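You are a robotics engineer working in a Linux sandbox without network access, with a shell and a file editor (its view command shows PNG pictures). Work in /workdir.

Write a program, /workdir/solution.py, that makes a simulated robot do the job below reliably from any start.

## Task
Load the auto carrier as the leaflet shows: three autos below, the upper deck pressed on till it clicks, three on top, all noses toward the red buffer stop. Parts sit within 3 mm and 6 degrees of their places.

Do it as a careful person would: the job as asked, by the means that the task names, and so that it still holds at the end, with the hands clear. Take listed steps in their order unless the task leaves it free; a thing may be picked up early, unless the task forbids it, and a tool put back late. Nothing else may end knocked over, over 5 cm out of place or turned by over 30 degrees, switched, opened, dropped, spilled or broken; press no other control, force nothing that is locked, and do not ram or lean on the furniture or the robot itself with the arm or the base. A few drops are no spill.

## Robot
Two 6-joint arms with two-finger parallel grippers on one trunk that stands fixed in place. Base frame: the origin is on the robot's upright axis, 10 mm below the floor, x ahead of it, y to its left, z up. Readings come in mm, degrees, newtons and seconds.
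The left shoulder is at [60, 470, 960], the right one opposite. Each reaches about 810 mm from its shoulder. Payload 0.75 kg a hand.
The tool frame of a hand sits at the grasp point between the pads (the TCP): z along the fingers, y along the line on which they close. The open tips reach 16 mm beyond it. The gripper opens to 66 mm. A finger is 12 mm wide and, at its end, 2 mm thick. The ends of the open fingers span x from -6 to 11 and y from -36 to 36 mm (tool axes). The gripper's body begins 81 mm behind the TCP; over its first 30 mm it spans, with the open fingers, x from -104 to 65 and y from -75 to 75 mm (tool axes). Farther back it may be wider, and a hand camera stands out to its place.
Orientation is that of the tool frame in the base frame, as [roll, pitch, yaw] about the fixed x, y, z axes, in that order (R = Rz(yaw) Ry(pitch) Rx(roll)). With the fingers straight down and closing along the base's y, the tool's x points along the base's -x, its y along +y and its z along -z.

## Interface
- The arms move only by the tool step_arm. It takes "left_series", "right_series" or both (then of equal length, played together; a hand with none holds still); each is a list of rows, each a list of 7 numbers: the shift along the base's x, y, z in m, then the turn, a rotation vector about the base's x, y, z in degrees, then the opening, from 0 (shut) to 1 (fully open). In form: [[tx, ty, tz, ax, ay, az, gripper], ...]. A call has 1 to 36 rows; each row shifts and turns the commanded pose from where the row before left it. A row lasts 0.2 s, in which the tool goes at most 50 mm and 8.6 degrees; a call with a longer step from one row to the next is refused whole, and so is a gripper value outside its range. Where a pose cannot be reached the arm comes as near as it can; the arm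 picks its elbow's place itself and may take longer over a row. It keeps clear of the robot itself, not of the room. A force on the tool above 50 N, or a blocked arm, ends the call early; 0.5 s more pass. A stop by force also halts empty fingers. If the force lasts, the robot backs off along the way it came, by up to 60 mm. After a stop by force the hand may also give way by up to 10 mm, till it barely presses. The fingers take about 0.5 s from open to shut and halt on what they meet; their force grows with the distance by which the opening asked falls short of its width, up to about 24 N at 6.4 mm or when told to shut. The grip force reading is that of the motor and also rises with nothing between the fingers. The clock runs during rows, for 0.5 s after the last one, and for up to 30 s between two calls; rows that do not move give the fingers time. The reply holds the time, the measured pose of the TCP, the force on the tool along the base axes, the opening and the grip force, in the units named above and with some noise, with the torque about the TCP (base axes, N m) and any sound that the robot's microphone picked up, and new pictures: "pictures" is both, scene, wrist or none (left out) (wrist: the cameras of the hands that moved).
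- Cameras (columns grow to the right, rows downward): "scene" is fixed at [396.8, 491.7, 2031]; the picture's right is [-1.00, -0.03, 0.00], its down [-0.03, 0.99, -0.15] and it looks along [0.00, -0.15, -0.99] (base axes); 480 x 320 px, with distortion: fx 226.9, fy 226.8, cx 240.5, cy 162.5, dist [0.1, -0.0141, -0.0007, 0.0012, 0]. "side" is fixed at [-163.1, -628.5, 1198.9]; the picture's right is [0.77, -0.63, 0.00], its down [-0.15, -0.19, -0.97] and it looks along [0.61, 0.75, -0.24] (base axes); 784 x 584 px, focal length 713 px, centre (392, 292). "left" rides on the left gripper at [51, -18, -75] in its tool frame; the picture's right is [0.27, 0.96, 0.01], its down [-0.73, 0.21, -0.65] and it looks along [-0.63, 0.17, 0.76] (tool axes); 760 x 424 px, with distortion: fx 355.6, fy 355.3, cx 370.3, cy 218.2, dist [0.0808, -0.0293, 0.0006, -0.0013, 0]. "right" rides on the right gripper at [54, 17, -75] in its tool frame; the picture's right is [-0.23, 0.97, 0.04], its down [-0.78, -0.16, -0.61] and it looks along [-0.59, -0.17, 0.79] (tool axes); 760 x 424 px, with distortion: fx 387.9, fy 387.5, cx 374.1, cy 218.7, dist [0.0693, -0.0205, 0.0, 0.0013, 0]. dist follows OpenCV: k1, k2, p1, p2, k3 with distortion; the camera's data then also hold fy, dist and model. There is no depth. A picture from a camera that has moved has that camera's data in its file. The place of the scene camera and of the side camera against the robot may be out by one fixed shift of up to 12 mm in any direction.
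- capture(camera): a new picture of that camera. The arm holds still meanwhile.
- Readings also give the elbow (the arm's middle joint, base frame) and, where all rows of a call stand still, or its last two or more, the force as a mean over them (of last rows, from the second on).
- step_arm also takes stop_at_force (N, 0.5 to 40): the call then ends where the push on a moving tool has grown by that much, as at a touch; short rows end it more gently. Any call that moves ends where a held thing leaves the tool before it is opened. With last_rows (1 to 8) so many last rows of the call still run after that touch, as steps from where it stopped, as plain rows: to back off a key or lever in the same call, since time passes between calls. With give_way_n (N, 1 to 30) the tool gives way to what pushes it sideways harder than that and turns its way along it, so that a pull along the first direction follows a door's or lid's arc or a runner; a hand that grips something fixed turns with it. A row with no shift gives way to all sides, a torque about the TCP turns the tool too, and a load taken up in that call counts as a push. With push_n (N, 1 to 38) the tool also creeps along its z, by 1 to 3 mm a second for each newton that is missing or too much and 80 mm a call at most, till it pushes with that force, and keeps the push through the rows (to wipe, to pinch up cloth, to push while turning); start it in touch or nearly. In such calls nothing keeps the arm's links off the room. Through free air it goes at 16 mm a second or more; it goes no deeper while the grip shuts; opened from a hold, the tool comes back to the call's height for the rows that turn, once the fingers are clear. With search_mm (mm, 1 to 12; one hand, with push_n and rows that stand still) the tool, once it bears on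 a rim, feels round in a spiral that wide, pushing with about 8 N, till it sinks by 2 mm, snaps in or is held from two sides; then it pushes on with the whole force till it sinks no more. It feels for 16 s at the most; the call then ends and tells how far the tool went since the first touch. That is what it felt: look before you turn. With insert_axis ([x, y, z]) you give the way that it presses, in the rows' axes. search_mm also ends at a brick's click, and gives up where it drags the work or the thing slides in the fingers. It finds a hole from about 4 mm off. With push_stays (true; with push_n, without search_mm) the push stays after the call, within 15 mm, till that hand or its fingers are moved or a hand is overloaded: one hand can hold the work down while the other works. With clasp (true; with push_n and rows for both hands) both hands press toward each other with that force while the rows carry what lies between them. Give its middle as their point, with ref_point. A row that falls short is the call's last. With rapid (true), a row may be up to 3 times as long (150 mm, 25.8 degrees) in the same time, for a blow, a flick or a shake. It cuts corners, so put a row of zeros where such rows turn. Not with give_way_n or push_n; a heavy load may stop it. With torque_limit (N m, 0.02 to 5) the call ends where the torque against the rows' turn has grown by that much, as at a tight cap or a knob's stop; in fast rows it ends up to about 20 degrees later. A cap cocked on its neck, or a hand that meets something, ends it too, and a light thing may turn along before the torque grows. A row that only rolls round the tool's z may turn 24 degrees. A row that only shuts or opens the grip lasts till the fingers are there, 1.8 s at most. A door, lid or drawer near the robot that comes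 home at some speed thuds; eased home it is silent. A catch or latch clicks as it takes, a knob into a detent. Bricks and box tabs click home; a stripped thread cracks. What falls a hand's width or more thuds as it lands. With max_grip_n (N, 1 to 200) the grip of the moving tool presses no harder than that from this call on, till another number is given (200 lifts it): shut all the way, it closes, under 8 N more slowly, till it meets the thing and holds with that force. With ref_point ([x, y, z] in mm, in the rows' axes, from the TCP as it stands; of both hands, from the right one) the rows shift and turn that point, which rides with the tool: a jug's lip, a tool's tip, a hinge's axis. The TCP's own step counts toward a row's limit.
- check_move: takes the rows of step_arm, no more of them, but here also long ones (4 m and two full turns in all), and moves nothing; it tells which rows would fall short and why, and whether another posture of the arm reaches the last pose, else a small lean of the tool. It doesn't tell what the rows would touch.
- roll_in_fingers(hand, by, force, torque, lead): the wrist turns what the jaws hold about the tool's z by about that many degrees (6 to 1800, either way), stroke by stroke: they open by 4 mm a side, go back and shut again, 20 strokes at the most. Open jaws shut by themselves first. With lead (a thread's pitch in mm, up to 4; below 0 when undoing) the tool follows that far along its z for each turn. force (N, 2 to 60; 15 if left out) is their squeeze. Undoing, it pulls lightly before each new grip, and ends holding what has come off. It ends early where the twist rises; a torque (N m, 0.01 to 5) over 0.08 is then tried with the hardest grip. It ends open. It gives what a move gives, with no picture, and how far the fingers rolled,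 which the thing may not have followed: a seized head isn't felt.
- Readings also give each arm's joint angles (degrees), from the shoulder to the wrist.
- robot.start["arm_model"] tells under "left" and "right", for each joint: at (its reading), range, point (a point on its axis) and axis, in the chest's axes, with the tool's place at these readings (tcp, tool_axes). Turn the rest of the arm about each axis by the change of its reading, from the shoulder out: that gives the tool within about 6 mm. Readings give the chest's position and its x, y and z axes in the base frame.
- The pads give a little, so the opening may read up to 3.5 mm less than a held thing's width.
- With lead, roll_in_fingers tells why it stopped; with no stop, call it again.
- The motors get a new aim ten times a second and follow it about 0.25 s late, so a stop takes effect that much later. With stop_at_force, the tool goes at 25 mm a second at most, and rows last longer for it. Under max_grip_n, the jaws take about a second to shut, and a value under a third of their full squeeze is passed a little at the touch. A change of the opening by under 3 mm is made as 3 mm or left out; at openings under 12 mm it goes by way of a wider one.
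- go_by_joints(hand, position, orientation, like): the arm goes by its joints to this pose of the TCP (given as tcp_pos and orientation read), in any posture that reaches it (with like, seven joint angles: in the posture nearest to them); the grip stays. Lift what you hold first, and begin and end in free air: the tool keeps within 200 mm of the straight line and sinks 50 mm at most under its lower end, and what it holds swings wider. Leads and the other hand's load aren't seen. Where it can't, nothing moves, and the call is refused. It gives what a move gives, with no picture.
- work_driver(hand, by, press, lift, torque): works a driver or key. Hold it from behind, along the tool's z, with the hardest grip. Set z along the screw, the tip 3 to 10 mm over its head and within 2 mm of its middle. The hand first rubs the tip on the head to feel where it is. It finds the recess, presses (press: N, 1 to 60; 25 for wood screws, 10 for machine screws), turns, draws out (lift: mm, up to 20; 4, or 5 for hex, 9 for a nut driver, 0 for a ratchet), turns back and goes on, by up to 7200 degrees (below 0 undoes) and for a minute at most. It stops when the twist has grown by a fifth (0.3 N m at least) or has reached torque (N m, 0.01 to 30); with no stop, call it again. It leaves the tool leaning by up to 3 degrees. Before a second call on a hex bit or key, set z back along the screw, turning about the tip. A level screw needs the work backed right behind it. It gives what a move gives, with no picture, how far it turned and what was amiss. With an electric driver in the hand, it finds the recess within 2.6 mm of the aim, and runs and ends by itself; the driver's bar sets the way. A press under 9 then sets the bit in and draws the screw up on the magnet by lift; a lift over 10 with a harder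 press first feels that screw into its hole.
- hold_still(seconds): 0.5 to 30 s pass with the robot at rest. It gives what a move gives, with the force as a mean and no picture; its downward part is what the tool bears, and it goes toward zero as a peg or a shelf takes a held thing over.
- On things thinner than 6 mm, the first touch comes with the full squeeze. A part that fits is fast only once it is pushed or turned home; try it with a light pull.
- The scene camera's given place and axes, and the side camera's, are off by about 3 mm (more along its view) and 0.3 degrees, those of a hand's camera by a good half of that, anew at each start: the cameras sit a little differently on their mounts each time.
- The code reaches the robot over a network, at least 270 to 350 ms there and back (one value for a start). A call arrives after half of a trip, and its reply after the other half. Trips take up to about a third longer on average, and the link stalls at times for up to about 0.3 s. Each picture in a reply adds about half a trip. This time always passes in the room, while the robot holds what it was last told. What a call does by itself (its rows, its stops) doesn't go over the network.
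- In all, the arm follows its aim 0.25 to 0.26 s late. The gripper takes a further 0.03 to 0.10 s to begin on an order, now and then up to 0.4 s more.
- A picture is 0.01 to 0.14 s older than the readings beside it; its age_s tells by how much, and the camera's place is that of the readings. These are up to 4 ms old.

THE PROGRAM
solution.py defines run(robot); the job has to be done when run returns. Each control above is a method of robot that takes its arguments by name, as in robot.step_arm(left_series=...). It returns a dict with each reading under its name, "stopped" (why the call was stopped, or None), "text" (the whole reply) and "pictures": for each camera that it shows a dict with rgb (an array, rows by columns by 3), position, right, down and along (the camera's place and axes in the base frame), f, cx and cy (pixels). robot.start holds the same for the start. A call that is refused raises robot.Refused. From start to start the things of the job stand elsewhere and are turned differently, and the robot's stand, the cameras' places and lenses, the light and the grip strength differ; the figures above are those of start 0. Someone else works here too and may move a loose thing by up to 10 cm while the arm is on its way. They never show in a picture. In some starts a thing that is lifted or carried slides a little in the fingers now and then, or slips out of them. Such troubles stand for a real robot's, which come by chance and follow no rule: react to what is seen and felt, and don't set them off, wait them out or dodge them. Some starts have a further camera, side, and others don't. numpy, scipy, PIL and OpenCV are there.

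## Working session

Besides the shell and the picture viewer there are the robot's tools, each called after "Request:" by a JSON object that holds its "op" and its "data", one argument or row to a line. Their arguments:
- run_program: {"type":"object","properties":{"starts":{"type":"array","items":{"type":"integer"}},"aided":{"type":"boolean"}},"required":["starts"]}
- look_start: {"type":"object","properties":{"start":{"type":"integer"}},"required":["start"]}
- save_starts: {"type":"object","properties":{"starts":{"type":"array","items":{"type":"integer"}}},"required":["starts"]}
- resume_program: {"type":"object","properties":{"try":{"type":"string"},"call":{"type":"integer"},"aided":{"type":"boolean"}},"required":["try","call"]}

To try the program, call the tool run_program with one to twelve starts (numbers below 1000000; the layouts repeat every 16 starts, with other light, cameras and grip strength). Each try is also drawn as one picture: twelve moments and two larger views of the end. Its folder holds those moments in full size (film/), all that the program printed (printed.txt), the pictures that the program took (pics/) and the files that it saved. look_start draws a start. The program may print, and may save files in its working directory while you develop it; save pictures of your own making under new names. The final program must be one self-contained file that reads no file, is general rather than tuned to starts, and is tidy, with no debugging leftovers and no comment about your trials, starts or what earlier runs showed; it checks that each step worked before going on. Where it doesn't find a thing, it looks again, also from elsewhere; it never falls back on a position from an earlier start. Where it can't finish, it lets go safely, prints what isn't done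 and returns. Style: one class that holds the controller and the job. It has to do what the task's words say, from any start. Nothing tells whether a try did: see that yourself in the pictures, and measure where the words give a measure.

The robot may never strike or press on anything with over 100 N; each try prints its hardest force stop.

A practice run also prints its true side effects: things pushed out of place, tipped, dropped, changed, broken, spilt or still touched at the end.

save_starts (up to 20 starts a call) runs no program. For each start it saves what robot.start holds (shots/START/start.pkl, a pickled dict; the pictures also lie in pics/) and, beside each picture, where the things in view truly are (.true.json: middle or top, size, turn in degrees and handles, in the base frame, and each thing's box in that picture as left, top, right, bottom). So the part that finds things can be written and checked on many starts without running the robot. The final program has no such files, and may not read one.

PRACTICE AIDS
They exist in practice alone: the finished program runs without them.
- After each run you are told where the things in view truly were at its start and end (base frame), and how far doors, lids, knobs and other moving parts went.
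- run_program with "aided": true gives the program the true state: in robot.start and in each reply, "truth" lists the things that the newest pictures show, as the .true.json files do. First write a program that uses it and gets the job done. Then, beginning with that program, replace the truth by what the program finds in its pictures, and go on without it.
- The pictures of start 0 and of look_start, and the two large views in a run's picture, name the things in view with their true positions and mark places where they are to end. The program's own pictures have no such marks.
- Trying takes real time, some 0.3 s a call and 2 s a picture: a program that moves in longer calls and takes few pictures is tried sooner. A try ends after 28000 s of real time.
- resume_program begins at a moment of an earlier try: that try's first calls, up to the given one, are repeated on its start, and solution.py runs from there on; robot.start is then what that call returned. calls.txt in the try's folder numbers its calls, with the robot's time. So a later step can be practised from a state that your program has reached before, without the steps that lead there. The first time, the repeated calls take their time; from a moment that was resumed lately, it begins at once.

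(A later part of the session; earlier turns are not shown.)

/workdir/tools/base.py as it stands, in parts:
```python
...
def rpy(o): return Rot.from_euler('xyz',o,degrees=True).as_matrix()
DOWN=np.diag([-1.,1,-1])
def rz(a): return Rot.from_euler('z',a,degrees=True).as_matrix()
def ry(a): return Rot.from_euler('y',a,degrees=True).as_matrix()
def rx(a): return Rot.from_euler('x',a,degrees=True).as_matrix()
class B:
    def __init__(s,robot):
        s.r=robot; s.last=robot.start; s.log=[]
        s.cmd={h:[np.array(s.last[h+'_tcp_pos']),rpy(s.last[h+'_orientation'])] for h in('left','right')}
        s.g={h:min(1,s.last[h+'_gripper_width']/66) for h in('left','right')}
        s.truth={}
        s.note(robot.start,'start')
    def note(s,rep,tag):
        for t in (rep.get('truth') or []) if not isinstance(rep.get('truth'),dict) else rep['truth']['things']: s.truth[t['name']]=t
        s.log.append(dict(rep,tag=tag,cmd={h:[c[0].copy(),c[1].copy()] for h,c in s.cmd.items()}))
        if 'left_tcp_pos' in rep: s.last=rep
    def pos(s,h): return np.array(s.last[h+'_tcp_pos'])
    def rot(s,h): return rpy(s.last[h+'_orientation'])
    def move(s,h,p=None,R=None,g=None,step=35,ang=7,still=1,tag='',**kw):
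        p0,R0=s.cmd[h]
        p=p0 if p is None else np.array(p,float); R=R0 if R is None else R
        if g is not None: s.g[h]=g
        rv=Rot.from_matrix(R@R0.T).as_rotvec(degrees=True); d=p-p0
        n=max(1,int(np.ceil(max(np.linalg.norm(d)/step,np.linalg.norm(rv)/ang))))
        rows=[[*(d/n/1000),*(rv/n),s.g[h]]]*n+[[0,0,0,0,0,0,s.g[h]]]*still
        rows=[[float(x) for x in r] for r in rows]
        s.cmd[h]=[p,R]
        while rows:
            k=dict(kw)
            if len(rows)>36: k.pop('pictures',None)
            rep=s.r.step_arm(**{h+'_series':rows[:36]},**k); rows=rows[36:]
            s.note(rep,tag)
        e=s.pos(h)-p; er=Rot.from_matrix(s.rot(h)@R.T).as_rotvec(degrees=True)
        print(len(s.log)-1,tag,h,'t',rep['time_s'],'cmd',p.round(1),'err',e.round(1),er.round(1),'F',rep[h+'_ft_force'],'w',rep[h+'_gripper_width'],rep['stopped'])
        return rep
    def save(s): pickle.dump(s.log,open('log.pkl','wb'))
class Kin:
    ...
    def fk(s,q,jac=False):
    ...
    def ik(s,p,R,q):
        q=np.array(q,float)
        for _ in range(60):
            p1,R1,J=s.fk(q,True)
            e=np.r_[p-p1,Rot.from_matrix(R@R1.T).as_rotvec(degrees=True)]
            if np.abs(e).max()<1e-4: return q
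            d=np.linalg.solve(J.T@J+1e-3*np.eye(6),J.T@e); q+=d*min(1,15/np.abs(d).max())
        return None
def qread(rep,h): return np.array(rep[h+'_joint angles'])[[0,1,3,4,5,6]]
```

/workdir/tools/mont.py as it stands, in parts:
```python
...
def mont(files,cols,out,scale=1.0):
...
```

Request:
{"op": "run_program", "data": {
  "starts": [0,17],
  "aided": true
}}

```text
start 0: the program ran to its end; ended at 84 s after 55 calls; force stops 0; side effects: none; picture: runs/004_start0/film.png
truly, at the start (base frame, mm): auto carrier middle [455.0, 221.0, 833.0], turned -134.0 degrees; red model coupe middle [410.0, -77.0, 824.0], turned -50.0 degrees; teal model wagon middle [473.0, -16.0, 824.0], turned -115.0 degrees; yellow model pickup middle [403.0, -151.0, 824.0], turned 82.0 degrees; blue model van middle [441.0, -182.0, 824.0], turned 70.0 degrees; white model coupe middle [391.0, 33.0, 822.0], turned -70.0 degrees; orange model wagon middle [478.0, 52.0, 822.0], turned -50.0 degrees; upper deck middle [544.0, -156.0, 830.0], turned -71.0 degrees; board of autos middle [468.0, -82.0, 813.0], turned -81.0 degrees; sliding door of the long model boxcar middle [603.0, 300.0, 842.0], slid to 0.0 (shut 0.0, open 24.0); model auto transporter middle [681.0, -150.0, 910.0], turned -74.0 degrees; long model boxcar middle [619.0, 303.0, 838.0], turned -79.0 degrees
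truly, at the end (base frame, mm): auto carrier middle [455.0, 221.0, 833.0], turned -134.0 degrees; red model coupe middle [410.0, -77.0, 824.0], turned -50.0 degrees; teal model wagon middle [473.0, -16.0, 824.0], turned -115.0 degrees; yellow model pickup middle [403.0, -151.0, 824.0], turned 82.0 degrees; blue model van middle [441.0, -182.0, 824.0], turned 70.0 degrees; white model coupe middle [391.0, 33.0, 822.0], turned -70.0 degrees; orange model wagon middle [478.0, 52.0, 822.0], turned -50.0 degrees; upper deck middle [544.0, -156.0, 830.0], turned -71.0 degrees; sliding door of the long model boxcar middle [603.0, 300.0, 842.0], slid to 0.0 (shut 0.0, open 24.0); long model boxcar middle [619.0, 303.0, 838.0], turned -79.0 degrees; plain end truck of the long model boxcar middle [631.0, 241.0, 819.0], turned to 0.0 degrees (shut -15.0, open 15.0); brake end truck of the long model boxcar middle [606.0, 365.0, 819.0], turned to 0.0 degrees (shut -15.0, open 15.0); roofwalk model boxcar middle [658.0, 295.0, 838.0], turned -79.0 degrees; heavily chipped model boxcar middle [695.0, 303.0, 837.0], turned -79.0 degrees; board of autos middle [468.0, -82.0, 813.0], turned -81.0 degrees; green craft mat middle [706.0, 311.0, 811.0], turned -79.0 degrees
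truly, parts that move: sliding door of the long model boxcar slides from 0 (shut) to 24 (open) mm: 0 at the start, 0 to 0 on the way, 0 at the end; plain end truck of the long model boxcar turns from -15 (shut) to 15 (open) degrees: 0 at the start, 0 to 0 on the way, 0 at the end; brake end truck of the long model boxcar turns from -15 (shut) to 15 (open) degrees: 0 at the start, 0 to 0 on the way, 0 at the end; tweezer leg turns from 0 (shut) to 3 (open) degrees: -0 at the start, -0 to -0 on the way, -0 at the end
 -2. ] [ 0.   0.2 -0.1] F [-2.8, 2.5, -0.6] w 65.9 None
32 0.1 left t 37.4 cmd [431.9 214.2 913.5] err [-2.6  3.  -0.6] [-0.3  0.2 -0.1] F [-1.7, 1.0, 1.0] w 65.9 None
33 0.1 left t 38.4 cmd [430.5 213.8 912.2] err [-1.9  3.4  0.8] [-0.4  0.1 -0.2] F [-3.4, 4.1, 1.0] w 65.9 None
34 0.1 left t 39.5 cmd [429.1 213.4 911. ] err [-1.1  3.   0.8] [-0.5 -0.3 -0.2] F [3.1, -1.1, 3.4] w 65.9 None
35 0.1 left t 40.6 cmd [427.6 213.  909.8] err [-0.9  3.   1.2] [-0.6 -0.2  0. ] F [-1.3, 2.0, 2.4] w 65.9 None
36 0.1 left t 41.7 cmd [426.2 212.7 908.6] err [-0.1  3.7  2. ] [-0.7 -0.4  0.1] F [1.9, -0.8, 2.5] w 65.9 None
37 0.1 left t 42.8 cmd [424.8 212.3 907.4] err [-2.   3.3  1.1] [-0.3 -0.   0. ] F [-4.7, 3.9, 0.4] w 65.9 None
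38 0.1 left t 43.9 cmd [423.4 211.9 906.2] err [-0.8  4.1  0.8] [-0.3 -0.1 -0. ] F [-6.8, 4.6, 1.3] w 65.9 None
39 0.1 left t 45.0 cmd [421.9 211.5 905. ] err [-0.3  3.6  0.9] [-0.2 -0.2 -0.1] F [-4.9, 4.1, 0.7] w 65.9 None
40 -3 left t 46.4 cmd [463.5 225.1 943.4] err [ -6.7   3.4 -15.9] [0.6 2.  0.3] F [0.2, -1.8, -5.1] w 65.9 None
41 3 left t 47.8 cmd [421.9 211.5 905. ] err [0.3 3.4 2.2] [-0.7 -0.7  0.1] F [-0.1, 1.5, 2.5] w 65.9 None
42 -3 left t 49.0 cmd [463.5 225.1 943.4] err [ -8.9   3.2 -13.6] [0.6 1.8 0.1] F [-0.5, -0.6, -4.7] w 65.9 None
43 3 left t 50.7 cmd [421.9 211.5 905. ] err [-0.9  3.5  1.7] [-0.6 -0.3 -0.1] F [-1.2, 1.0, 2.5] w 65.9 None
44 -2 left t 51.9 cmd [450. 220. 930.] err [ -6.6   3.1 -15.4] [0.6 1.9 0.2] F [1.3, -1.6, -4.5] w 65.9 None
45 2 left t 53.3 cmd [421.9 211.5 905. ] err [0.7 2.7 0.7] [-0.7 -0.5 -0. ] F [0.0, 0.0, 2.3] w 65.9 None
46 -1.5 left t 54.4 cmd [443.1 217.7 923.5] err [ -6.6   3.1 -16.2] [0.7 1.7 0.3] F [0.0, -0.2, -5.1] w 65.9 None
47 1.5 left t 55.5 cmd [421.9 211.5 905. ] err [-0.9  4.4 -2.7] [-0.3 -0.3 -0.3] F [4.7, -2.1, 1.5] w 65.9 None
48 -1 left t 56.7 cmd [436.1 215.5 917.2] err [ -6.7   4.2 -11.4] [0.4 1.6 0.1] F [-1.0, 0.7, -3.1] w 65.9 None
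49 1 left t 57.7 cmd [421.9 211.5 905. ] err [ 0.9  3.6 -0.4] [-0.5 -0.4  0.1] F [3.1, -1.7, 2.7] w 65.9 None
50 -0.5 left t 58.9 cmd [429.1 213.4 911. ] err [-6.   1.8 -6.4] [0.  1.  0.2] F [-1.3, 0.2, -1.3] w 65.9 None
51 0.5 left t 60.0 cmd [421.9 211.5 905. ] err [-0.3  4.  -1. ] [-0.3 -0.2  0.1] F [5.0, -3.1, 1.1] w 65.9 None
52 0 left t 61.1 cmd [421.9 211.5 905. ] err [-0.6  4.  -1. ] [-0.3 -0.2 -0. ] F [4.8, -1.5, 0.7] w 65.9 None
53 0 left t 62.2 cmd [421.9 211.5 905. ] err [-0.6  4.  -1. ] [-0.3 -0.2 -0. ] F [3.8, -0.9, 1.5] w 65.9 None

start 17: the program ran to its end; ended at 80 s after 55 calls; force stops 0; side effects: none; picture: runs/004_start17/film.png
truly, at the start (base frame, mm): auto carrier middle [538.0, 337.0, 824.0], turned -103.0 degrees; red model coupe middle [411.0, -3.0, 819.0], turned -16.0 degrees; orange model wagon middle [432.0, 76.0, 819.0], turned 78.0 degrees; yellow model pickup middle [384.0, 60.0, 819.0], turned 95.0 degrees; blue model van middle [379.0, -56.0, 819.0], turned 66.0 degrees; white model coupe middle [411.0, -155.0, 819.0], turned -172.0 degrees; teal model wagon middle [453.0, -122.0, 819.0], turned -15.0 degrees; upper deck middle [500.0, 0.0, 823.0], turned 93.0 degrees; board of autos middle [439.0, -27.0, 808.0], turned -85.0 degrees; model auto transporter middle [608.0, -166.0, 898.0], turned -104.0 degrees; painting stand middle [608.0, -166.0, 862.0], turned -104.0 degrees; sliding door of the long model boxcar middle [655.0, 284.0, 838.0], slid to 0.0 (shut 0.0, open 25.0); tweezer leg middle [694.0, -8.0, 810.0], turned to -0.0 degrees (shut 0.0, open 3.0); long model boxcar middle [671.0, 282.0, 834.0], turned -97.0 degrees; rod tube stopper middle [691.0, 56.0, 813.0], turned 85.0 degrees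; plain end truck of the long model boxcar middle [664.0, 219.0, 815.0], turned to 0.0 degrees (shut -15.0, open 15.0)
truly, at the end (base frame, mm): auto carrier middle [538.0, 337.0, 824.0], turned -103.0 degrees; red model coupe middle [411.0, -3.0, 819.0], turned -16.0 degrees; orange model wagon middle [432.0, 76.0, 819.0], turned 78.0 degrees; yellow model pickup middle [384.0, 60.0, 819.0], turned 95.0 degrees; blue model van middle [379.0, -56.0, 819.0], turned 66.0 degrees; white model coupe middle [411.0, -155.0, 819.0], turned -172.0 degrees; teal model wagon middle [453.0, -122.0, 819.0], turned -15.0 degrees; upper deck middle [500.0, 0.0, 823.0], turned 93.0 degrees; board of autos middle [439.0, -27.0, 808.0], turned -85.0 degrees; sliding door of the long model boxcar middle [655.0, 284.0, 838.0], slid to 0.0 (shut 0.0, open 25.0); plain end truck of the long model boxcar middle [664.0, 219.0, 815.0], turned to 0.0 degrees (shut -15.0, open 15.0); long model boxcar middle [671.0, 282.0, 834.0], turned -97.0 degrees; roofwalk model boxcar middle [706.0, 263.0, 834.0], turned -97.0 degrees; brake end truck of the long model boxcar middle [678.0, 346.0, 815.0], turned to -0.0 degrees (shut -15.0, open 15.0); model auto transporter middle [608.0, -166.0, 898.0], turned -104.0 degrees; rod tube stopper middle [691.0, 56.0, 813.0], turned 85.0 degrees
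truly, parts that move: sliding door of the long model boxcar slides from 0 (shut) to 25 (open) mm: 0 at the start, 0 to 0 on the way, 0 at the end; tweezer leg turns from 0 (shut) to 3 (open) degrees: -0 at the start, -0 to -0 on the way, -0 at the end; plain end truck of the long model boxcar turns from -15 (shut) to 15 (open) degrees: 0 at the start, 0 to 0 on the way, 0 at the end; brake end truck of the long model boxcar turns from -15 (shut) to 15 (open) degrees: -0 at the start, -0 to -0 on the way, -0 at the end
eft t 34.0 cmd [433.3 214.6 914.7] err [-0.   2.3  1.5] [-0.2 -0.4  0.1] F [-1.3, 1.0, 2.1] w 66.1 None
32 0.1 left t 35.0 cmd [431.9 214.2 913.5] err [0.  2.5 2. ] [-0.4 -0.4  0.2] F [-0.8, 1.5, 2.0] w 66.1 None
33 0.1 left t 36.1 cmd [430.5 213.8 912.2] err [0.  2.6 2.2] [-0.4 -0.5  0.1] F [2.1, 0.1, 3.2] w 66.1 None
34 0.1 left t 37.1 cmd [429.1 213.4 911. ] err [0.5 2.5 2.9] [-0.5 -0.5  0.2] F [-0.2, 1.4, 2.4] w 66.1 None
35 0.1 left t 38.1 cmd [427.6 213.  909.8] err [0.8 2.7 3.1] [-0.5 -0.7  0. ] F [2.1, -0.3, 3.2] w 66.1 None
36 0.1 left t 39.2 cmd [426.2 212.6 908.6] err [0.4 2.1 2.8] [-0.4 -0.6 -0. ] F [-0.7, 1.8, 1.6] w 66.1 None
37 0.1 left t 40.2 cmd [424.8 212.3 907.4] err [1.  2.  3.1] [-0.6 -0.7  0.1] F [1.0, 0.4, 2.9] w 66.1 None
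38 0.1 left t 41.2 cmd [423.4 211.9 906.2] err [0.6 2.5 2.9] [-0.4 -0.6  0. ] F [2.5, -0.5, 2.5] w 66.1 None
39 0.1 left t 42.3 cmd [421.9 211.5 905. ] err [0.8 2.2 3. ] [-0.5 -0.8 -0. ] F [1.2, -0.6, 2.6] w 66.1 None
40 -3 left t 43.6 cmd [463.5 225.1 943.4] err [ -6.5   1.  -13.4] [0.6 1.7 0.4] F [1.6, -0.8, -4.3] w 66.1 None
41 3 left t 44.8 cmd [421.9 211.5 905. ] err [0.6 1.1 3.4] [-0.7 -0.9 -0.3] F [1.9, 0.2, 3.3] w 66.1 None
42 -3 left t 46.0 cmd [463.5 225.1 943.4] err [ -7.3   1.8 -13.3] [0.6 1.8 0.3] F [0.2, -0.9, -4.5] w 66.1 None
43 3 left t 47.2 cmd [421.9 211.5 905. ] err [0.9 0.9 3. ] [-0.5 -1.  -0.2] F [1.1, -0.5, 2.7] w 66.1 None
44 -2 left t 48.6 cmd [450. 220. 930.] err [ -7.1   1.  -12.4] [ 0.8  1.6 -0. ] F [1.0, 0.4, -4.4] w 66.1 None
45 2 left t 49.8 cmd [421.9 211.5 905. ] err [1.3 1.5 3.6] [-0.6 -0.9 -0.2] F [1.0, 0.3, 2.6] w 66.1 None
46 -1.5 left t 50.8 cmd [443.1 217.7 923.5] err [ -7.2   1.4 -11.7] [0.7 1.7 0.2] F [0.2, -0.4, -4.8] w 66.1 None
47 1.5 left t 51.9 cmd [421.9 211.5 905. ] err [2.  1.2 3.6] [-0.4 -0.8 -0.3] F [1.0, 0.1, 2.7] w 66.1 None
48 -1 left t 52.9 cmd [436.1 215.5 917.2] err [-6.2 -0.1 -9.2] [0.4 1.1 0.2] F [1.6, -2.1, -3.6] w 66.1 None
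49 1 left t 54.0 cmd [421.9 211.5 905. ] err [2.5 2.  3.1] [-0.4 -0.7  0.2] F [2.1, -1.0, 3.0] w 66.1 None
50 -0.5 left t 55.0 cmd [429.1 213.4 911. ] err [-4.2 -0.  -3.2] [0.1 0.5 0. ] F [-0.9, 0.5, -0.5] w 66.1 None
51 0.5 left t 56.0 cmd [421.9 211.5 905. ] err [1.4 2.1 1.8] [-0.4 -0.6 -0.1] F [2.9, -1.4, 1.5] w 66.1 None
52 0 left t 57.1 cmd [421.9 211.5 905. ] err [0.8 2.4 1.2] [-0.3 -0.5 -0. ] F [3.1, -0.6, 2.3] w 66.1 None
53 0 left t 58.1 cmd [421.9 211.5 905. ] err [0.8 2.4 1.2] [-0.3 -0.5 -0. ] F [3.8, -1.1, 1.9] w 66.1 None
```

```bash
cd /workdir; cat > /tmp/t.py <<'E'
import sys; sys.path.insert(0,'tools')
from base import *
np.set_printoptions(suppress=True,precision=2,linewidth=200,formatter={'float':lambda x:'%6.2f'%x})
for d in sys.argv[1:]:
  L=pickle.load(open(d+'/log.pkl','rb'))
  h='left'
  K=Kin(L[0]['arm_model'][h],np.array([0,0,960.])); q0=None
  for r in L[1:]:
    q=qread(r,h)
    qm=K.ik(np.array(r[h+'_tcp_pos']),rpy(r[h+'_orientation']),q); qc=K.ik(*r['cmd'][h],q)
    if q0 is None:q0=qc
    print('%6s'%r['tag'],'%5.2f'%(qc-q0)[0],qm-q0,qc-qm)
E
python3 /tmp/t.py runs/004_start0; python3 -c "import matplotlib; print(matplotlib.__version__)"; python3 -c "import numba"; python3 -c "import torch"
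```

```text
        0.00 [ -0.18  -0.44   0.70   0.19   0.21  -0.33] [  0.18   0.44  -0.70  -0.19  -0.21   0.33]
     3  3.00 [  2.56   2.02   3.70   3.22   2.65   2.52] [  0.44   0.98  -0.70  -0.22   0.35   0.48]
     0  3.00 [  2.56   2.17   3.71   3.25   2.86   2.59] [  0.44   0.83  -0.71  -0.25   0.14   0.41]
     0  3.00 [  2.56   2.17   3.71   3.25   2.86   2.59] [  0.44   0.83  -0.71  -0.25   0.14   0.41]
     0  3.00 [  2.56   2.17   3.71   3.25   2.86   2.59] [  0.44   0.83  -0.71  -0.25   0.14   0.41]
 -0.25  2.75 [  2.58   2.23   3.66   3.02   2.51   2.68] [  0.17   0.52  -0.91  -0.27   0.24   0.07]
 -0.25  2.50 [  2.60   2.18   3.77   2.99   2.24   2.71] [ -0.10   0.32  -1.27  -0.49   0.26  -0.21]
 -0.25  2.25 [  2.38   2.20   3.60   2.58   1.78   2.33] [ -0.13   0.05  -1.35  -0.33   0.47  -0.08]
 -0.25  2.00 [  2.09   2.21   3.43   2.57   1.45   2.17] [ -0.09  -0.21  -1.43  -0.57   0.55  -0.17]
 -0.25  1.75 [  1.91   2.18   3.41   2.29   1.05   1.68] [ -0.16  -0.43  -1.66  -0.54   0.70   0.07]
 -0.25  1.50 [  1.64   2.21   2.83   1.97   1.19   1.63] [ -0.14  -0.71  -1.33  -0.47   0.31  -0.13]
 -0.25  1.25 [  1.29   1.73   2.86   1.73   0.46   1.50] [ -0.04  -0.48  -1.61  -0.48   0.79  -0.25]
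 -0.25  1.00 [  1.12   1.73   2.52   1.44   0.49   0.92] [ -0.12  -0.73  -1.52  -0.44   0.51   0.08]
 -0.25  0.75 [  0.92   1.39   2.53   1.26  -0.15   0.90] [ -0.17  -0.64  -1.78  -0.51   0.90  -0.15]
 -0.25  0.50 [  0.71   1.26   2.07   0.78  -0.22   0.85] [ -0.21  -0.76  -1.57  -0.28   0.72  -0.35]
 -0.25  0.25 [  0.35   1.03   1.83   0.69  -0.55   0.13] [ -0.10  -0.78  -1.58  -0.44   0.80   0.12]
 -0.25  0.00 [  0.12   1.04   1.27   0.43  -0.56  -0.01] [ -0.12  -1.04  -1.27  -0.43   0.56   0.01]
     0  0.00 [  0.15   0.99   1.36   0.38  -0.67   0.03] [ -0.15  -0.99  -1.36  -0.38   0.67  -0.03]
     0  0.00 [  0.15   0.99   1.36   0.38  -0.67   0.03] [ -0.15  -0.99  -1.36  -0.38   0.67  -0.03]
   0.1  0.10 [  0.14   0.98   1.29   0.38  -0.60   0.02] [ -0.04  -0.88  -1.19  -0.28   0.70   0.08]
   0.1  0.20 [  0.15   0.61   1.43   0.33  -0.81   0.05] [  0.05  -0.41  -1.23  -0.13   1.01   0.15]
   0.1  0.30 [  0.13   0.58   1.50   0.52  -0.38  -0.03] [  0.17  -0.28  -1.20  -0.22   0.68   0.33]
   0.1  0.40 [  0.16   0.58   1.51   0.47  -0.48   0.02] [  0.24  -0.18  -1.11  -0.07   0.88   0.38]
   0.1  0.50 [  0.15   0.59   1.51   0.72  -0.29   0.03] [  0.35  -0.09  -1.01  -0.22   0.79   0.47]
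   0.1  0.60 [  0.18   0.62   1.63   0.75  -0.21  -0.05] [  0.42  -0.02  -1.03  -0.15   0.81   0.65]
   0.1  0.70 [  0.28   0.59   1.71   0.95  -0.15  -0.01] [  0.42   0.11  -1.01  -0.25   0.85   0.71]
   0.1  0.80 [  0.44   0.59   1.92   0.91   0.27   0.56] [  0.36   0.21  -1.12  -0.11   0.53   0.24]
   0.1  0.90 [  0.61   0.60   2.21   1.00  -0.08   0.50] [  0.29   0.30  -1.31  -0.10   0.98   0.40]
   0.1  1.00 [  0.61   0.63   2.23   1.37   0.22   0.49] [  0.39   0.37  -1.23  -0.37   0.78   0.51]
   0.1  1.10 [  0.92   0.62   2.51   1.21   0.06   0.74] [  0.18   0.48  -1.41  -0.11   1.04   0.36]
   0.1  1.20 [  0.97   0.64   2.52   1.25   0.61   0.86] [  0.23   0.56  -1.32  -0.05   0.59   0.34]
   0.1  1.30 [  1.04   0.63   2.51   1.60   0.77   0.84] [  0.26   0.67  -1.21  -0.30   0.53   0.46]
   0.1  1.40 [  1.05   0.63   2.51   1.71   0.94   0.72] [  0.35   0.77  -1.11  -0.31   0.46   0.68]
   0.1  1.50 [  1.19   0.64   2.73   1.66   0.63   0.87] [  0.31   0.86  -1.23  -0.16   0.87   0.63]
   0.1  1.60 [  1.22   0.74   2.74   1.92   0.83   1.12] [  0.38   0.86  -1.14  -0.32   0.77   0.48]
   0.1  1.70 [  1.19   0.69   2.91   1.98   0.79   1.17] [  0.51   1.01  -1.21  -0.28   0.91   0.53]
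   0.1  1.80 [  1.51   0.97   2.93   1.99   1.34   1.46] [  0.29   0.83  -1.13  -0.19   0.46   0.34]
   0.1  1.90 [  1.47   1.14   2.97   2.02   1.36   1.40] [  0.43   0.76  -1.07  -0.12   0.54   0.50]
   0.1  2.00 [  1.65   1.34   2.88   1.98   1.51   1.58] [  0.35   0.66  -0.88   0.02   0.49   0.42]
    -3 -1.00 [ -1.16  -0.31   1.00  -0.42  -1.73  -1.04] [  0.16  -0.69  -2.00  -0.58   0.73   0.04]
     3  2.00 [  1.57   0.91   3.29   2.12   0.85   1.58] [  0.43   1.09  -1.29  -0.12   1.15   0.42]
    -3 -1.00 [ -0.95  -0.89   1.47  -0.53  -1.79  -1.00] [ -0.05  -0.11  -2.47  -0.47   0.79   0.00]
     3  2.00 [  1.59   1.01   3.25   2.25   1.18   1.36] [  0.41   0.99  -1.25  -0.25   0.82   0.64]
    -2  0.00 [ -0.11   0.80   1.81   0.55  -0.69  -0.08] [  0.11  -0.80  -1.81  -0.55   0.69   0.08]
     2  2.00 [  1.57   1.25   3.04   2.23   0.92   1.45] [  0.43   0.75  -1.04  -0.23   1.08   0.55]
  -1.5  0.50 [  0.46   1.31   2.50   0.89  -0.53   0.66] [  0.04  -0.81  -2.00  -0.39   1.03  -0.16]
   1.5  2.00 [  1.62   1.33   3.63   1.98   0.65   1.23] [  0.38   0.67  -1.63   0.02   1.35   0.77]
    -1  1.00 [  0.80   1.27   2.94   1.54   0.34   0.68] [  0.20  -0.27  -1.94  -0.54   0.66   0.32]
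     1  2.00 [  1.51   1.39   3.05   2.12   0.97   1.50] [  0.49   0.61  -1.05  -0.12   1.03   0.50]
  -0.5  1.50 [  1.50   1.37   3.08   2.06   0.88   1.51] [ -0.00   0.13  -1.58  -0.56   0.62  -0.01]
   0.5  2.00 [  1.57   1.39   3.19   2.07   1.10   1.57] [  0.43   0.61  -1.19  -0.07   0.90   0.43]
     0  2.00 [  1.60   1.35   3.26   2.06   1.08   1.50] [  0.40   0.65  -1.26  -0.06   0.92   0.50]
     0  2.00 [  1.60   1.35   3.26   2.06   1.08   1.50] [  0.40   0.65  -1.26  -0.06   0.92   0.50]
     0  2.00 [  1.60   1.35   3.26   2.06   1.08   1.50] [  0.40   0.65  -1.26  -0.06   0.92   0.50]
     0  2.00 [  1.60   1.35   3.26   2.06   1.08   1.50] [  0.40   0.65  -1.26  -0.06   0.92   0.50]Traceback (most recent call last):
  File "<string>", line 1, in <module>
    import matplotlib; print(matplotlib.__version__)
    ^^^^^^^^^^^^^^^^^
ModuleNotFoundError: No module named 'matplotlib'
Traceback (most recent call last):
  File "<string>", line 1, in <module>
    import numba
ModuleNotFoundError: No module named 'numba'
Traceback (most recent call last):
  File "<string>", line 1, in <module>
    import torch
ModuleNotFoundError: No module named 'torch'
```

```bash
cd /workdir; sed -i 's/^        print(len(s.log)-1,tag/        if s.verbose: print(len(s.log)-1,tag/; s/^class B:/class B:\n    verbose=False/' tools/base.py; cat tools/base.py > solution.py; cat >> solution.py <<'E'
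def run(robot):
    b=B(robot)
    h='left'
    K=Kin(robot.start['arm_model'][h],np.array([0,0,960.]))
    try:
        b.move(h,[450,220,930],DOWN)
        q=K.ik(*b.cmd[h],qread(b.last,h))
        for d,still,step in [(3,0,35),(0,0,35)]+[(0.0005,0,35)]*6+[(0.02,0,35)]*8+[(0.1,4,35)]*8+[(0,0,35)]+[(0.1,0,.2)]*6+[(-2,3,2),(2,3,2)]*4+[(-2,3,10),(2,3,10)]*4:
            q=q+d
            b.move(h,*K.fk(q),still=still,step=step,tag=f'{d:7} {still} {step:4}')
    finally: b.save()
E
```

```text
(no output)
```

Request:
{"op": "run_program", "data": {
  "starts": [0],
  "aided": true
}}

```text
start 0: the program ran to its end; ended at 116 s after 48 calls; force stops 0; side effects: none; picture: runs/005_start0/film.png
truly, at the start (base frame, mm): auto carrier middle [455.0, 221.0, 833.0], turned -134.0 degrees; red model coupe middle [410.0, -77.0, 824.0], turned -50.0 degrees; teal model wagon middle [473.0, -16.0, 824.0], turned -115.0 degrees; yellow model pickup middle [403.0, -151.0, 824.0], turned 82.0 degrees; blue model van middle [441.0, -182.0, 824.0], turned 70.0 degrees; white model coupe middle [391.0, 33.0, 822.0], turned -70.0 degrees; orange model wagon middle [478.0, 52.0, 822.0], turned -50.0 degrees; upper deck middle [544.0, -156.0, 830.0], turned -71.0 degrees; board of autos middle [468.0, -82.0, 813.0], turned -81.0 degrees; sliding door of the long model boxcar middle [603.0, 300.0, 842.0], slid to 0.0 (shut 0.0, open 24.0); model auto transporter middle [681.0, -150.0, 910.0], turned -74.0 degrees; long model boxcar middle [619.0, 303.0, 838.0], turned -79.0 degrees
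truly, at the end (base frame, mm): auto carrier middle [455.0, 221.0, 833.0], turned -134.0 degrees; red model coupe middle [410.0, -77.0, 824.0], turned -50.0 degrees; teal model wagon middle [473.0, -16.0, 824.0], turned -115.0 degrees; yellow model pickup middle [403.0, -151.0, 824.0], turned 82.0 degrees; blue model van middle [441.0, -182.0, 824.0], turned 70.0 degrees; white model coupe middle [391.0, 33.0, 822.0], turned -70.0 degrees; orange model wagon middle [478.0, 52.0, 822.0], turned -50.0 degrees; upper deck middle [544.0, -156.0, 830.0], turned -71.0 degrees; sliding door of the long model boxcar middle [603.0, 300.0, 842.0], slid to 0.0 (shut 0.0, open 24.0); long model boxcar middle [619.0, 303.0, 838.0], turned -79.0 degrees; plain end truck of the long model boxcar middle [631.0, 241.0, 819.0], turned to 0.0 degrees (shut -15.0, open 15.0); brake end truck of the long model boxcar middle [606.0, 365.0, 819.0], turned to 0.0 degrees (shut -15.0, open 15.0); roofwalk model boxcar middle [658.0, 295.0, 838.0], turned -79.0 degrees; board of autos middle [468.0, -82.0, 813.0], turned -81.0 degrees; heavily chipped model boxcar middle [695.0, 303.0, 837.0], turned -79.0 degrees; tweezer leg middle [661.0, 26.0, 814.0], turned to -0.0 degrees (shut 0.0, open 3.0)
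truly, parts that move: sliding door of the long model boxcar slides from 0 (shut) to 24 (open) mm: 0 at the start, 0 to 0 on the way, 0 at the end; plain end truck of the long model boxcar turns from -15 (shut) to 15 (open) degrees: 0 at the start, 0 to 0 on the way, 0 at the end; brake end truck of the long model boxcar turns from -15 (shut) to 15 (open) degrees: 0 at the start, 0 to 0 on the way, 0 at the end; tweezer leg turns from 0 (shut) to 3 (open) degrees: -0 at the start, -0 to -0 on the way, -0 at the end
```

```bash
cd /workdir; python3 /tmp/t.py runs/005_start0
```

```text
        0.00 [ -0.18  -0.44   0.70   0.19   0.21  -0.33] [  0.18   0.44  -0.70  -0.19  -0.21   0.33]
      3 0   35  3.00 [  2.56   2.02   3.70   3.22   2.65   2.52] [  0.44   0.98  -0.70  -0.22   0.35   0.48]
      0 0   35  3.00 [  2.56   2.17   3.71   3.25   2.86   2.59] [  0.44   0.83  -0.71  -0.25   0.14   0.41]
 0.0005 0   35  3.00 [  2.56   2.17   3.71   3.25   2.86   2.59] [  0.44   0.83  -0.71  -0.25   0.14   0.41]
 0.0005 0   35  3.00 [  2.56   2.17   3.71   3.25   2.86   2.59] [  0.44   0.83  -0.71  -0.25   0.14   0.41]
 0.0005 0   35  3.00 [  2.56   2.17   3.71   3.25   2.86   2.59] [  0.44   0.83  -0.70  -0.25   0.14   0.41]
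 0.0005 0   35  3.00 [  2.56   2.17   3.71   3.25   2.86   2.59] [  0.44   0.83  -0.70  -0.25   0.14   0.41]
 0.0005 0   35  3.00 [  2.56   2.17   3.71   3.25   2.86   2.59] [  0.44   0.83  -0.70  -0.25   0.14   0.41]
 0.0005 0   35  3.00 [  2.56   2.17   3.71   3.25   2.86   2.59] [  0.44   0.83  -0.70  -0.25   0.14   0.41]
   0.02 0   35  3.02 [  2.59   2.13   3.76   3.22   2.62   2.63] [  0.43   0.89  -0.74  -0.20   0.41   0.39]
   0.02 0   35  3.04 [  2.62   2.11   3.84   3.23   2.56   2.66] [  0.42   0.93  -0.79  -0.18   0.48   0.38]
   0.02 0   35  3.06 [  2.67   2.15   3.97   3.21   2.53   2.70] [  0.39   0.91  -0.90  -0.15   0.54   0.36]
   0.02 0   35  3.08 [  2.69   2.18   4.16   3.16   2.22   2.72] [  0.40   0.91  -1.08  -0.08   0.86   0.36]
   0.02 0   35  3.10 [  2.70   2.15   4.33   3.16   2.08   2.73] [  0.40   0.95  -1.23  -0.06   1.02   0.37]
   0.02 0   35  3.12 [  2.69   2.41   4.37   3.49   2.55   2.68] [  0.43   0.71  -1.25  -0.37   0.58   0.44]
   0.02 0   35  3.14 [  2.69   2.41   4.37   3.49   2.55   2.68] [  0.45   0.73  -1.23  -0.35   0.60   0.46]
   0.02 0   35  3.16 [  2.69   2.50   4.41   3.49   2.42   2.68] [  0.47   0.66  -1.24  -0.33   0.74   0.49]
    0.1 4   35  3.26 [  2.82   2.70   4.34   3.48   2.79   2.68] [  0.44   0.56  -1.08  -0.22   0.48   0.58]
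    0.1 4   35  3.36 [  3.00   2.75   4.36   3.47   2.86   2.75] [  0.37   0.61  -0.99  -0.11   0.51   0.62]
    0.1 4   35  3.46 [  3.25   2.71   4.53   3.46   2.62   3.00] [  0.21   0.75  -1.07   0.00   0.84   0.47]
    0.1 4   35  3.56 [  3.26   2.73   4.64   3.92   2.82   3.26] [  0.30   0.83  -1.08  -0.36   0.75   0.30]
    0.1 4   35  3.66 [  3.38   2.78   4.96   3.90   2.72   3.35] [  0.28   0.88  -1.30  -0.24   0.95   0.31]
    0.1 4   35  3.76 [  3.37   2.85   4.96   4.16   2.97   3.35] [  0.39   0.91  -1.20  -0.40   0.80   0.41]
    0.1 4   35  3.86 [  3.63   2.83   5.00   3.98   2.97   3.65] [  0.24   1.03  -1.13  -0.12   0.89   0.22]
    0.1 4   35  3.96 [  3.72   3.08   4.97   3.98   3.38   3.69] [  0.24   0.88  -1.01  -0.02   0.58   0.27]
      0 0   35  3.96 [  3.72   3.08   4.97   3.98   3.38   3.69] [  0.24   0.88  -1.01  -0.02   0.58   0.27]
    0.1 0  0.2  4.06 [  3.82   3.31   5.07   4.25   3.51   3.77] [  0.24   0.75  -1.00  -0.18   0.56   0.29]
    0.1 0  0.2  4.16 [  3.77   3.31   5.22   4.32   3.29   3.69] [  0.40   0.85  -1.06  -0.16   0.87   0.47]
    0.1 0  0.2  4.26 [  3.82   3.65   5.34   4.49   3.84   3.70] [  0.45   0.61  -1.08  -0.23   0.42   0.56]
    0.1 0  0.2  4.36 [  3.76   3.75   5.38   4.57   3.79   3.71] [  0.60   0.61  -1.01  -0.20   0.58   0.65]
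    0.1 0  0.2  4.46 [  3.79   3.76   5.41   4.55   3.89   3.73] [  0.68   0.70  -0.94  -0.09   0.58   0.73]
    0.1 0  0.2  4.56 [  3.87   3.88   5.46   4.79   4.17   3.71] [  0.70   0.69  -0.90  -0.23   0.39   0.86]
     -2 3    2  2.56 [  2.19   3.44   3.75   3.19   2.07   2.15] [  0.37  -0.87  -1.19  -0.63   0.49   0.41]
      2 3    2  4.56 [  4.01   3.93   5.17   4.64   4.02   3.83] [  0.55   0.63  -0.61  -0.08   0.54   0.73]
     -2 3    2  2.56 [  2.25   3.20   3.74   3.05   1.90   1.78] [  0.32  -0.64  -1.17  -0.49   0.67   0.79]
      2 3    2  4.56 [  3.86   3.74   5.06   4.49   4.00   3.37] [  0.70   0.83  -0.50   0.07   0.56   1.19]
     -2 3    2  2.56 [  2.14   3.47   3.66   3.19   2.00   2.01] [  0.42  -0.90  -1.10  -0.63   0.57   0.55]
      2 3    2  4.56 [  3.90   3.84   5.05   4.57   3.75   3.59] [  0.66   0.72  -0.49  -0.01   0.81   0.97]
     -2 3    2  2.56 [  2.19   3.59   3.48   3.10   2.12   1.99] [  0.37  -1.03  -0.91  -0.54   0.45   0.58]
      2 3    2  4.56 [  3.80   3.95   4.97   4.79   4.31   3.60] [  0.76   0.61  -0.41  -0.23   0.25   0.97]
     -2 3   10  2.56 [  2.34   3.29   3.78   3.07   2.02   2.15] [  0.22  -0.73  -1.21  -0.50   0.54   0.41]
      2 3   10  4.56 [  4.01   3.96   5.18   4.76   4.01   3.70] [  0.55   0.61  -0.62  -0.20   0.55   0.86]
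     -2 3   10  2.56 [  2.23   3.54   3.65   2.83   2.30   2.07] [  0.33  -0.98  -1.08  -0.26   0.26   0.49]
      2 3   10  4.56 [  3.93   3.84   5.18   4.58   3.89   3.79] [  0.63   0.72  -0.62  -0.02   0.67   0.78]
     -2 3   10  2.56 [  2.14   3.37   3.42   3.08   2.27   1.77] [  0.42  -0.81  -0.86  -0.52   0.30   0.80]
      2 3   10  4.56 [  3.86   3.93   4.91   4.79   4.03   3.68] [  0.70   0.64  -0.35  -0.22   0.53   0.88]
     -2 3   10  2.56 [  2.36   3.36   3.87   3.13   2.17   1.93] [  0.21  -0.80  -1.31  -0.56   0.39   0.64]
      2 3   10  4.56 [  3.92   4.01   4.94   4.59   4.32   3.76] [  0.64   0.56  -0.37  -0.03   0.24   0.80]
```

```bash
cd /workdir
cat >> tools/base.py <<'E'
class J(B):
    def __init__(s,robot):
        B.__init__(s,robot)
        s.K={h:Kin(robot.start['arm_model'][h],np.array([0,0,960.])) for h in('left','right')}
        s.q={h:s.K[h].ik(*s.cmd[h],qread(s.last,h)) for h in s.K}
        s.cam={}
        for h in s.K:
            c=robot.start['pictures'][h];R=s.rot(h)
            s.cam[h]=(R.T@(c['position']-s.pos(h)),R.T@np.c_[c['right'],c['down'],c['along']])
    def solve(s,h,p,R):
        K=s.K[h]; w=p-200*R[:,2]-K.pt[1]
        if np.linalg.norm(w)>580: return None
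        az=np.degrees(np.arctan2(w[1],w[0]))*K.ax[0,2]
        for r in (0,120,-120):
            q=K.ik(p,R,[az,25,75,0,80,r])
            if q is None: continue
            q=(q+180)%360-180
            if (q>K.rng[:,0]+4).all() and (q<K.rng[:,1]-4).all() and q[4]>12 and abs(q[3])<100: return q
    def jmove(s,h,q,g=None,tag='',still=2,**kw):
        if g is not None: s.g[h]=g
        K=s.K[h];q0=s.q[h]
        n=1
        while True:
            P=[K.fk(q0+(q-q0)*i/n) for i in range(n+1)]
            rows=[[*((b[0]-a[0])/1000),*Rot.from_matrix(b[1]@a[1].T).as_rotvec(degrees=True),s.g[h]] for a,b in zip(P,P[1:])]
            r=np.array(rows)
            if np.linalg.norm(r[:,:3],axis=1).max()<.04 and np.linalg.norm(r[:,3:6],axis=1).max()<8.3: break
            n+=1
        rows=r.tolist()+[[0,0,0,0,0,0,s.g[h]]]*still
        s.cmd[h]=list(P[-1]);s.q[h]=q
        while rows:
            k=dict(kw)
            if len(rows)>36: k.pop('pictures',None)
            rep=s.r.step_arm(**{h+'_series':rows[:36]},**k); rows=rows[36:]
            s.note(rep,tag)
            if rep['stopped']: print(tag,rep['stopped'])
        e=np.linalg.norm(s.pos(h)-P[-1][0])
        if e>25: print('off',tag,e); s.q[h]=qread(rep,h)
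        return rep
    def view(s,h,C,az,lean,d,up,zmin,tag,zsafe=960):
        R=rz(az)@ry(lean)@DOWN
        pc,Rc=s.cam[h]
        ray=np.array([0,0,16.])-pc; ray/=np.linalg.norm(ray); ray=ry(up)@ray
        p=np.array(C)-R@(pc+d*ray)
        while p[2]<zmin: p=p-R@ray*3
        q=s.solve(h,p,R); q2=s.solve(h,np.r_[p[:2],max(zsafe,p[2])],R)
        if q is None or q2 is None: return
        p0,R0=s.cmd[h]
        if p0[2]<zsafe-1: s.jmove(h,s.solve(h,np.r_[p0[:2],zsafe],R0),still=0)
        s.jmove(h,q2,still=0)
        s.jmove(h,q,pictures='wrist',tag=tag)
E
cat tools/base.py > solution.py; cat >> solution.py <<'E'
def run(robot):
    b=J(robot)
    try:
        c=b.truth['auto carrier']; C=np.array(c['centre'])+[0,0,12]; y=c['yaw']; u=rz(y)[:,0]
        b.jmove('right',b.solve('right',np.array([330,-300,1000.]),DOWN))
        for az in (y+180,y+90,y,y-90):
            for off in (120,0,-100):
                for lean,d in ((30,130),(-25,150)):
                    b.view('left',C+u*off,az,lean,d,8,900,'auto carrier')
        for p,az,lean in (([300,400,1080],30,0),([280,450,1100],45,-15),([300,330,1020],60,-20),([260,430,1030],60,-25)):
            q=b.solve('left',np.array(p,float),rz(az)@ry(lean)@DOWN)
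            print(p,q)
            if q is not None: b.jmove('left',q,pictures='wrist',tag='leaflet')
        b.jmove('left',b.solve('left',np.array([350,330,1050.]),DOWN))
        for n in ['red model coupe','teal model wagon','yellow model pickup','blue model van']:
            for k,az in enumerate((0,90,180,270,45,225)):
                for lean,d in ((30,125),(-25,140)) if k<4 else ((0,125),):
                    c=b.truth[n]; C=np.array(c['centre']); y=c['yaw']
                    b.view('right',C,y+az,lean,d,8,880,n,920)
        n='upper deck'
        for az in (0,90,180,270):
            for off in (95,0,-95):
                for lean,d in ((30,125),(-30,150)):
                    c=b.truth[n]; C=np.array(c['centre']); y=c['yaw']
                    b.view('right',C+rz(y)[:,0]*off,y+az,lean,d,5,885,n,940)
        print([r['tag'] for r in b.log if r['pictures']])
    finally: b.save()
E
sed -i 's/def save(s): pickle.dump(s.log,open(.log.pkl.,.wb.))/def save(s):\n        import cv2\n        out=[dict(r,pictures={k:dict(v,rgb=cv2.imencode(".jpg",v["rgb"][...,::-1],[cv2.IMWRITE_JPEG_QUALITY,97,cv2.IMWRITE_JPEG_SAMPLING_FACTOR,cv2.IMWRITE_JPEG_SAMPLING_FACTOR_444])[1]) for k,v in r["pictures"].items()}) for r in s.log]\n        pickle.dump(out,open("log.pkl","wb"))/' tools/base.py solution.py
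```

```text
(no output)
```

Request:
{"op": "run_program", "data": {
  "starts": [0],
  "aided": true
}}

```text
start 0: the program ran to its end; ended at 333 s after 151 calls; force stops 0; side effects: none; picture: runs/006_start0/film.png
truly, at the start (base frame, mm): auto carrier middle [455.0, 221.0, 833.0], turned -134.0 degrees; red model coupe middle [410.0, -77.0, 824.0], turned -50.0 degrees; teal model wagon middle [473.0, -16.0, 824.0], turned -115.0 degrees; yellow model pickup middle [403.0, -151.0, 824.0], turned 82.0 degrees; blue model van middle [441.0, -182.0, 824.0], turned 70.0 degrees; white model coupe middle [391.0, 33.0, 822.0], turned -70.0 degrees; orange model wagon middle [478.0, 52.0, 822.0], turned -50.0 degrees; upper deck middle [544.0, -156.0, 830.0], turned -71.0 degrees; board of autos middle [468.0, -82.0, 813.0], turned -81.0 degrees; sliding door of the long model boxcar middle [603.0, 300.0, 842.0], slid to 0.0 (shut 0.0, open 24.0); model auto transporter middle [681.0, -150.0, 910.0], turned -74.0 degrees; long model boxcar middle [619.0, 303.0, 838.0], turned -79.0 degrees
truly, at the end (base frame, mm): auto carrier middle [455.0, 221.0, 833.0], turned -134.0 degrees; red model coupe middle [410.0, -77.0, 824.0], turned -50.0 degrees; teal model wagon middle [473.0, -16.0, 824.0], turned -115.0 degrees; yellow model pickup middle [403.0, -151.0, 824.0], turned 82.0 degrees; blue model van middle [441.0, -182.0, 824.0], turned 70.0 degrees; white model coupe middle [391.0, 33.0, 822.0], turned -70.0 degrees; orange model wagon middle [478.0, 52.0, 822.0], turned -50.0 degrees; upper deck middle [544.0, -156.0, 830.0], turned -71.0 degrees; board of autos middle [468.0, -82.0, 813.0], turned -81.0 degrees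; model auto transporter middle [681.0, -150.0, 910.0], turned -74.0 degrees; painting stand middle [681.0, -150.0, 871.0], turned -74.0 degrees; tweezer leg middle [661.0, 26.0, 814.0], turned to -0.0 degrees (shut 0.0, open 3.0); blue round brush middle [724.0, 134.0, 816.0], turned 16.0 degrees; sliding door of the long model boxcar middle [603.0, 300.0, 842.0], slid to 0.0 (shut 0.0, open 24.0); clear rod tube middle [764.0, 113.0, 818.0], turned 106.0 degrees; steel scale rule middle [766.0, 123.0, 813.0], turned -166.0 degrees
truly, parts that move: sliding door of the long model boxcar slides from 0 (shut) to 24 (open) mm: 0 at the start, 0 to 0 on the way, 0 at the end; plain end truck of the long model boxcar turns from -15 (shut) to 15 (open) degrees: 0 at the start, 0 to 0 on the way, 0 at the end; tweezer leg turns from 0 (shut) to 3 (open) degrees: -0 at the start, -0 to -0 on the way, -0 at the end; brake end truck of the long model boxcar turns from -15 (shut) to 15 (open) degrees: 0 at the start, 0 to 0 on the way, 0 at the end; inner plain end wheelset of the long model boxcar turns from 0 (shut) to 360 (open) degrees: 0 at the start, 0 to 0 on the way, 0 at the end; inner brake end wheelset of the long model boxcar turns from 0 (shut) to 360 (open) degrees: 0 at the start, 0 to 0 on the way, 0 at the end; outer plain end wheelset of the long model boxcar turns from 0 (shut) to 360 (open) degrees: 0 at the start, 0 to 0 on the way, 0 at the end; outer brake end wheelset of the long model boxcar turns from 0 (shut) to 360 (open) degrees: 0 at the start, 0 to 0 on the way, 0 at the end
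[300, 400, 1080] [ 1.62538969e+01 -2.05241432e+01  1.07106319e+02  3.71849994e-02
  9.34531002e+01  4.62155853e+01]
[280, 450, 1100] [ 17.12648781 -31.20734498 112.48750691 -13.18725952  91.56504138
  60.89689515]
[300, 330, 1020] [ 44.04343498 -12.69734735 113.8590599  -19.43000891  84.22692692
 106.89658556]
[260, 430, 1030] [ 35.62037877 -31.01454838 128.0569097  -24.88577295  85.98470866
  98.01868867]
['start', 'auto carrier', 'auto carrier', 'auto carrier', 'auto carrier', 'auto carrier', 'auto carrier', 'auto carrier', 'auto carrier', 'auto carrier', 'auto carrier', 'auto carrier', 'auto carrier', 'auto carrier', 'auto carrier', 'auto carrier', 'auto carrier', 'leaflet', 'leaflet', 'leaflet', 'leaflet', 'red model coupe', 'red model coupe', 'red model coupe', 'red model coupe', 'red model coupe', 'red model coupe', 'red model coupe', 'red model coupe', 'teal model wagon', 'teal model wagon', 'yellow model pickup', 'yellow model pickup', 'yellow model pickup', 'yellow model pickup', 'yellow model pickup', 'yellow model pickup', 'yellow model pickup', 'yellow model pickup', 'blue model van', 'blue model van', 'blue model van', 'blue model van', 'blue model van', 'blue model van', 'blue model van', 'blue model van', 'upper deck', 'upper deck', 'upper deck', 'upper deck', 'upper deck', 'upper deck', 'upper deck']
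```

```bash
cd /workdir; ls -la runs/006_start0; df -h /workdir | tail -1
```

```text
total 10336
drwxr-xr-x 4 agent agent    4096 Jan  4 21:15 .
drwxr-xr-x 7 agent agent    4096 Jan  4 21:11 ..
-rw-r--r-- 1 agent agent    3011 Jan  1  1970 calls.txt
drwxr-xr-x 2 agent agent    4096 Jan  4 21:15 film
-rw-r--r-- 1 agent agent 1441952 Jan  1  1970 film.png
-rw-r--r-- 1 agent agent 9103796 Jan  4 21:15 log.pkl
drwxr-xr-x 2 agent agent    4096 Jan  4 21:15 pics
-rw-r--r-- 1 agent agent    1338 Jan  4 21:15 printed.txt
-rw-r--r-- 1 agent agent    7435 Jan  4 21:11 solution.py
/dev/vda        252G  1.6G   80G   2% /
```

```bash
cd /workdir; cat > tools/logs.py <<'E'
import pickle,cv2,numpy as np
def load(d):
    L=pickle.load(open(d+'/log.pkl','rb'))
    for r in L:
        for v in r.get('pictures',{}).values():
            if v['rgb'].ndim<3: v['rgb']=np.ascontiguousarray(cv2.imdecode(v['rgb'],1)[...,::-1])
    return L
E
cat > /tmp/t.py <<'E'
import sys; sys.path.insert(0,'tools')
from logs import *; from mont import mont
L=load('runs/006_start0')
g=lambda t:[list(r['pictures'].values())[0]['rgb'][...,::-1] for r in L if r['tag']==t and r['pictures']]
mont(g('auto carrier'),4,'view/a.png',.65)
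mont(g('leaflet')+g('upper deck'),3,'view/b.png',.87)
mont([i[0:240,250:490] for n in ['red model coupe','teal model wagon','yellow model pickup','blue model van'] for i in g(n)],6,'view/c.png',1.38)
E
python3 /tmp/t.py
```

```text
(no output)
```

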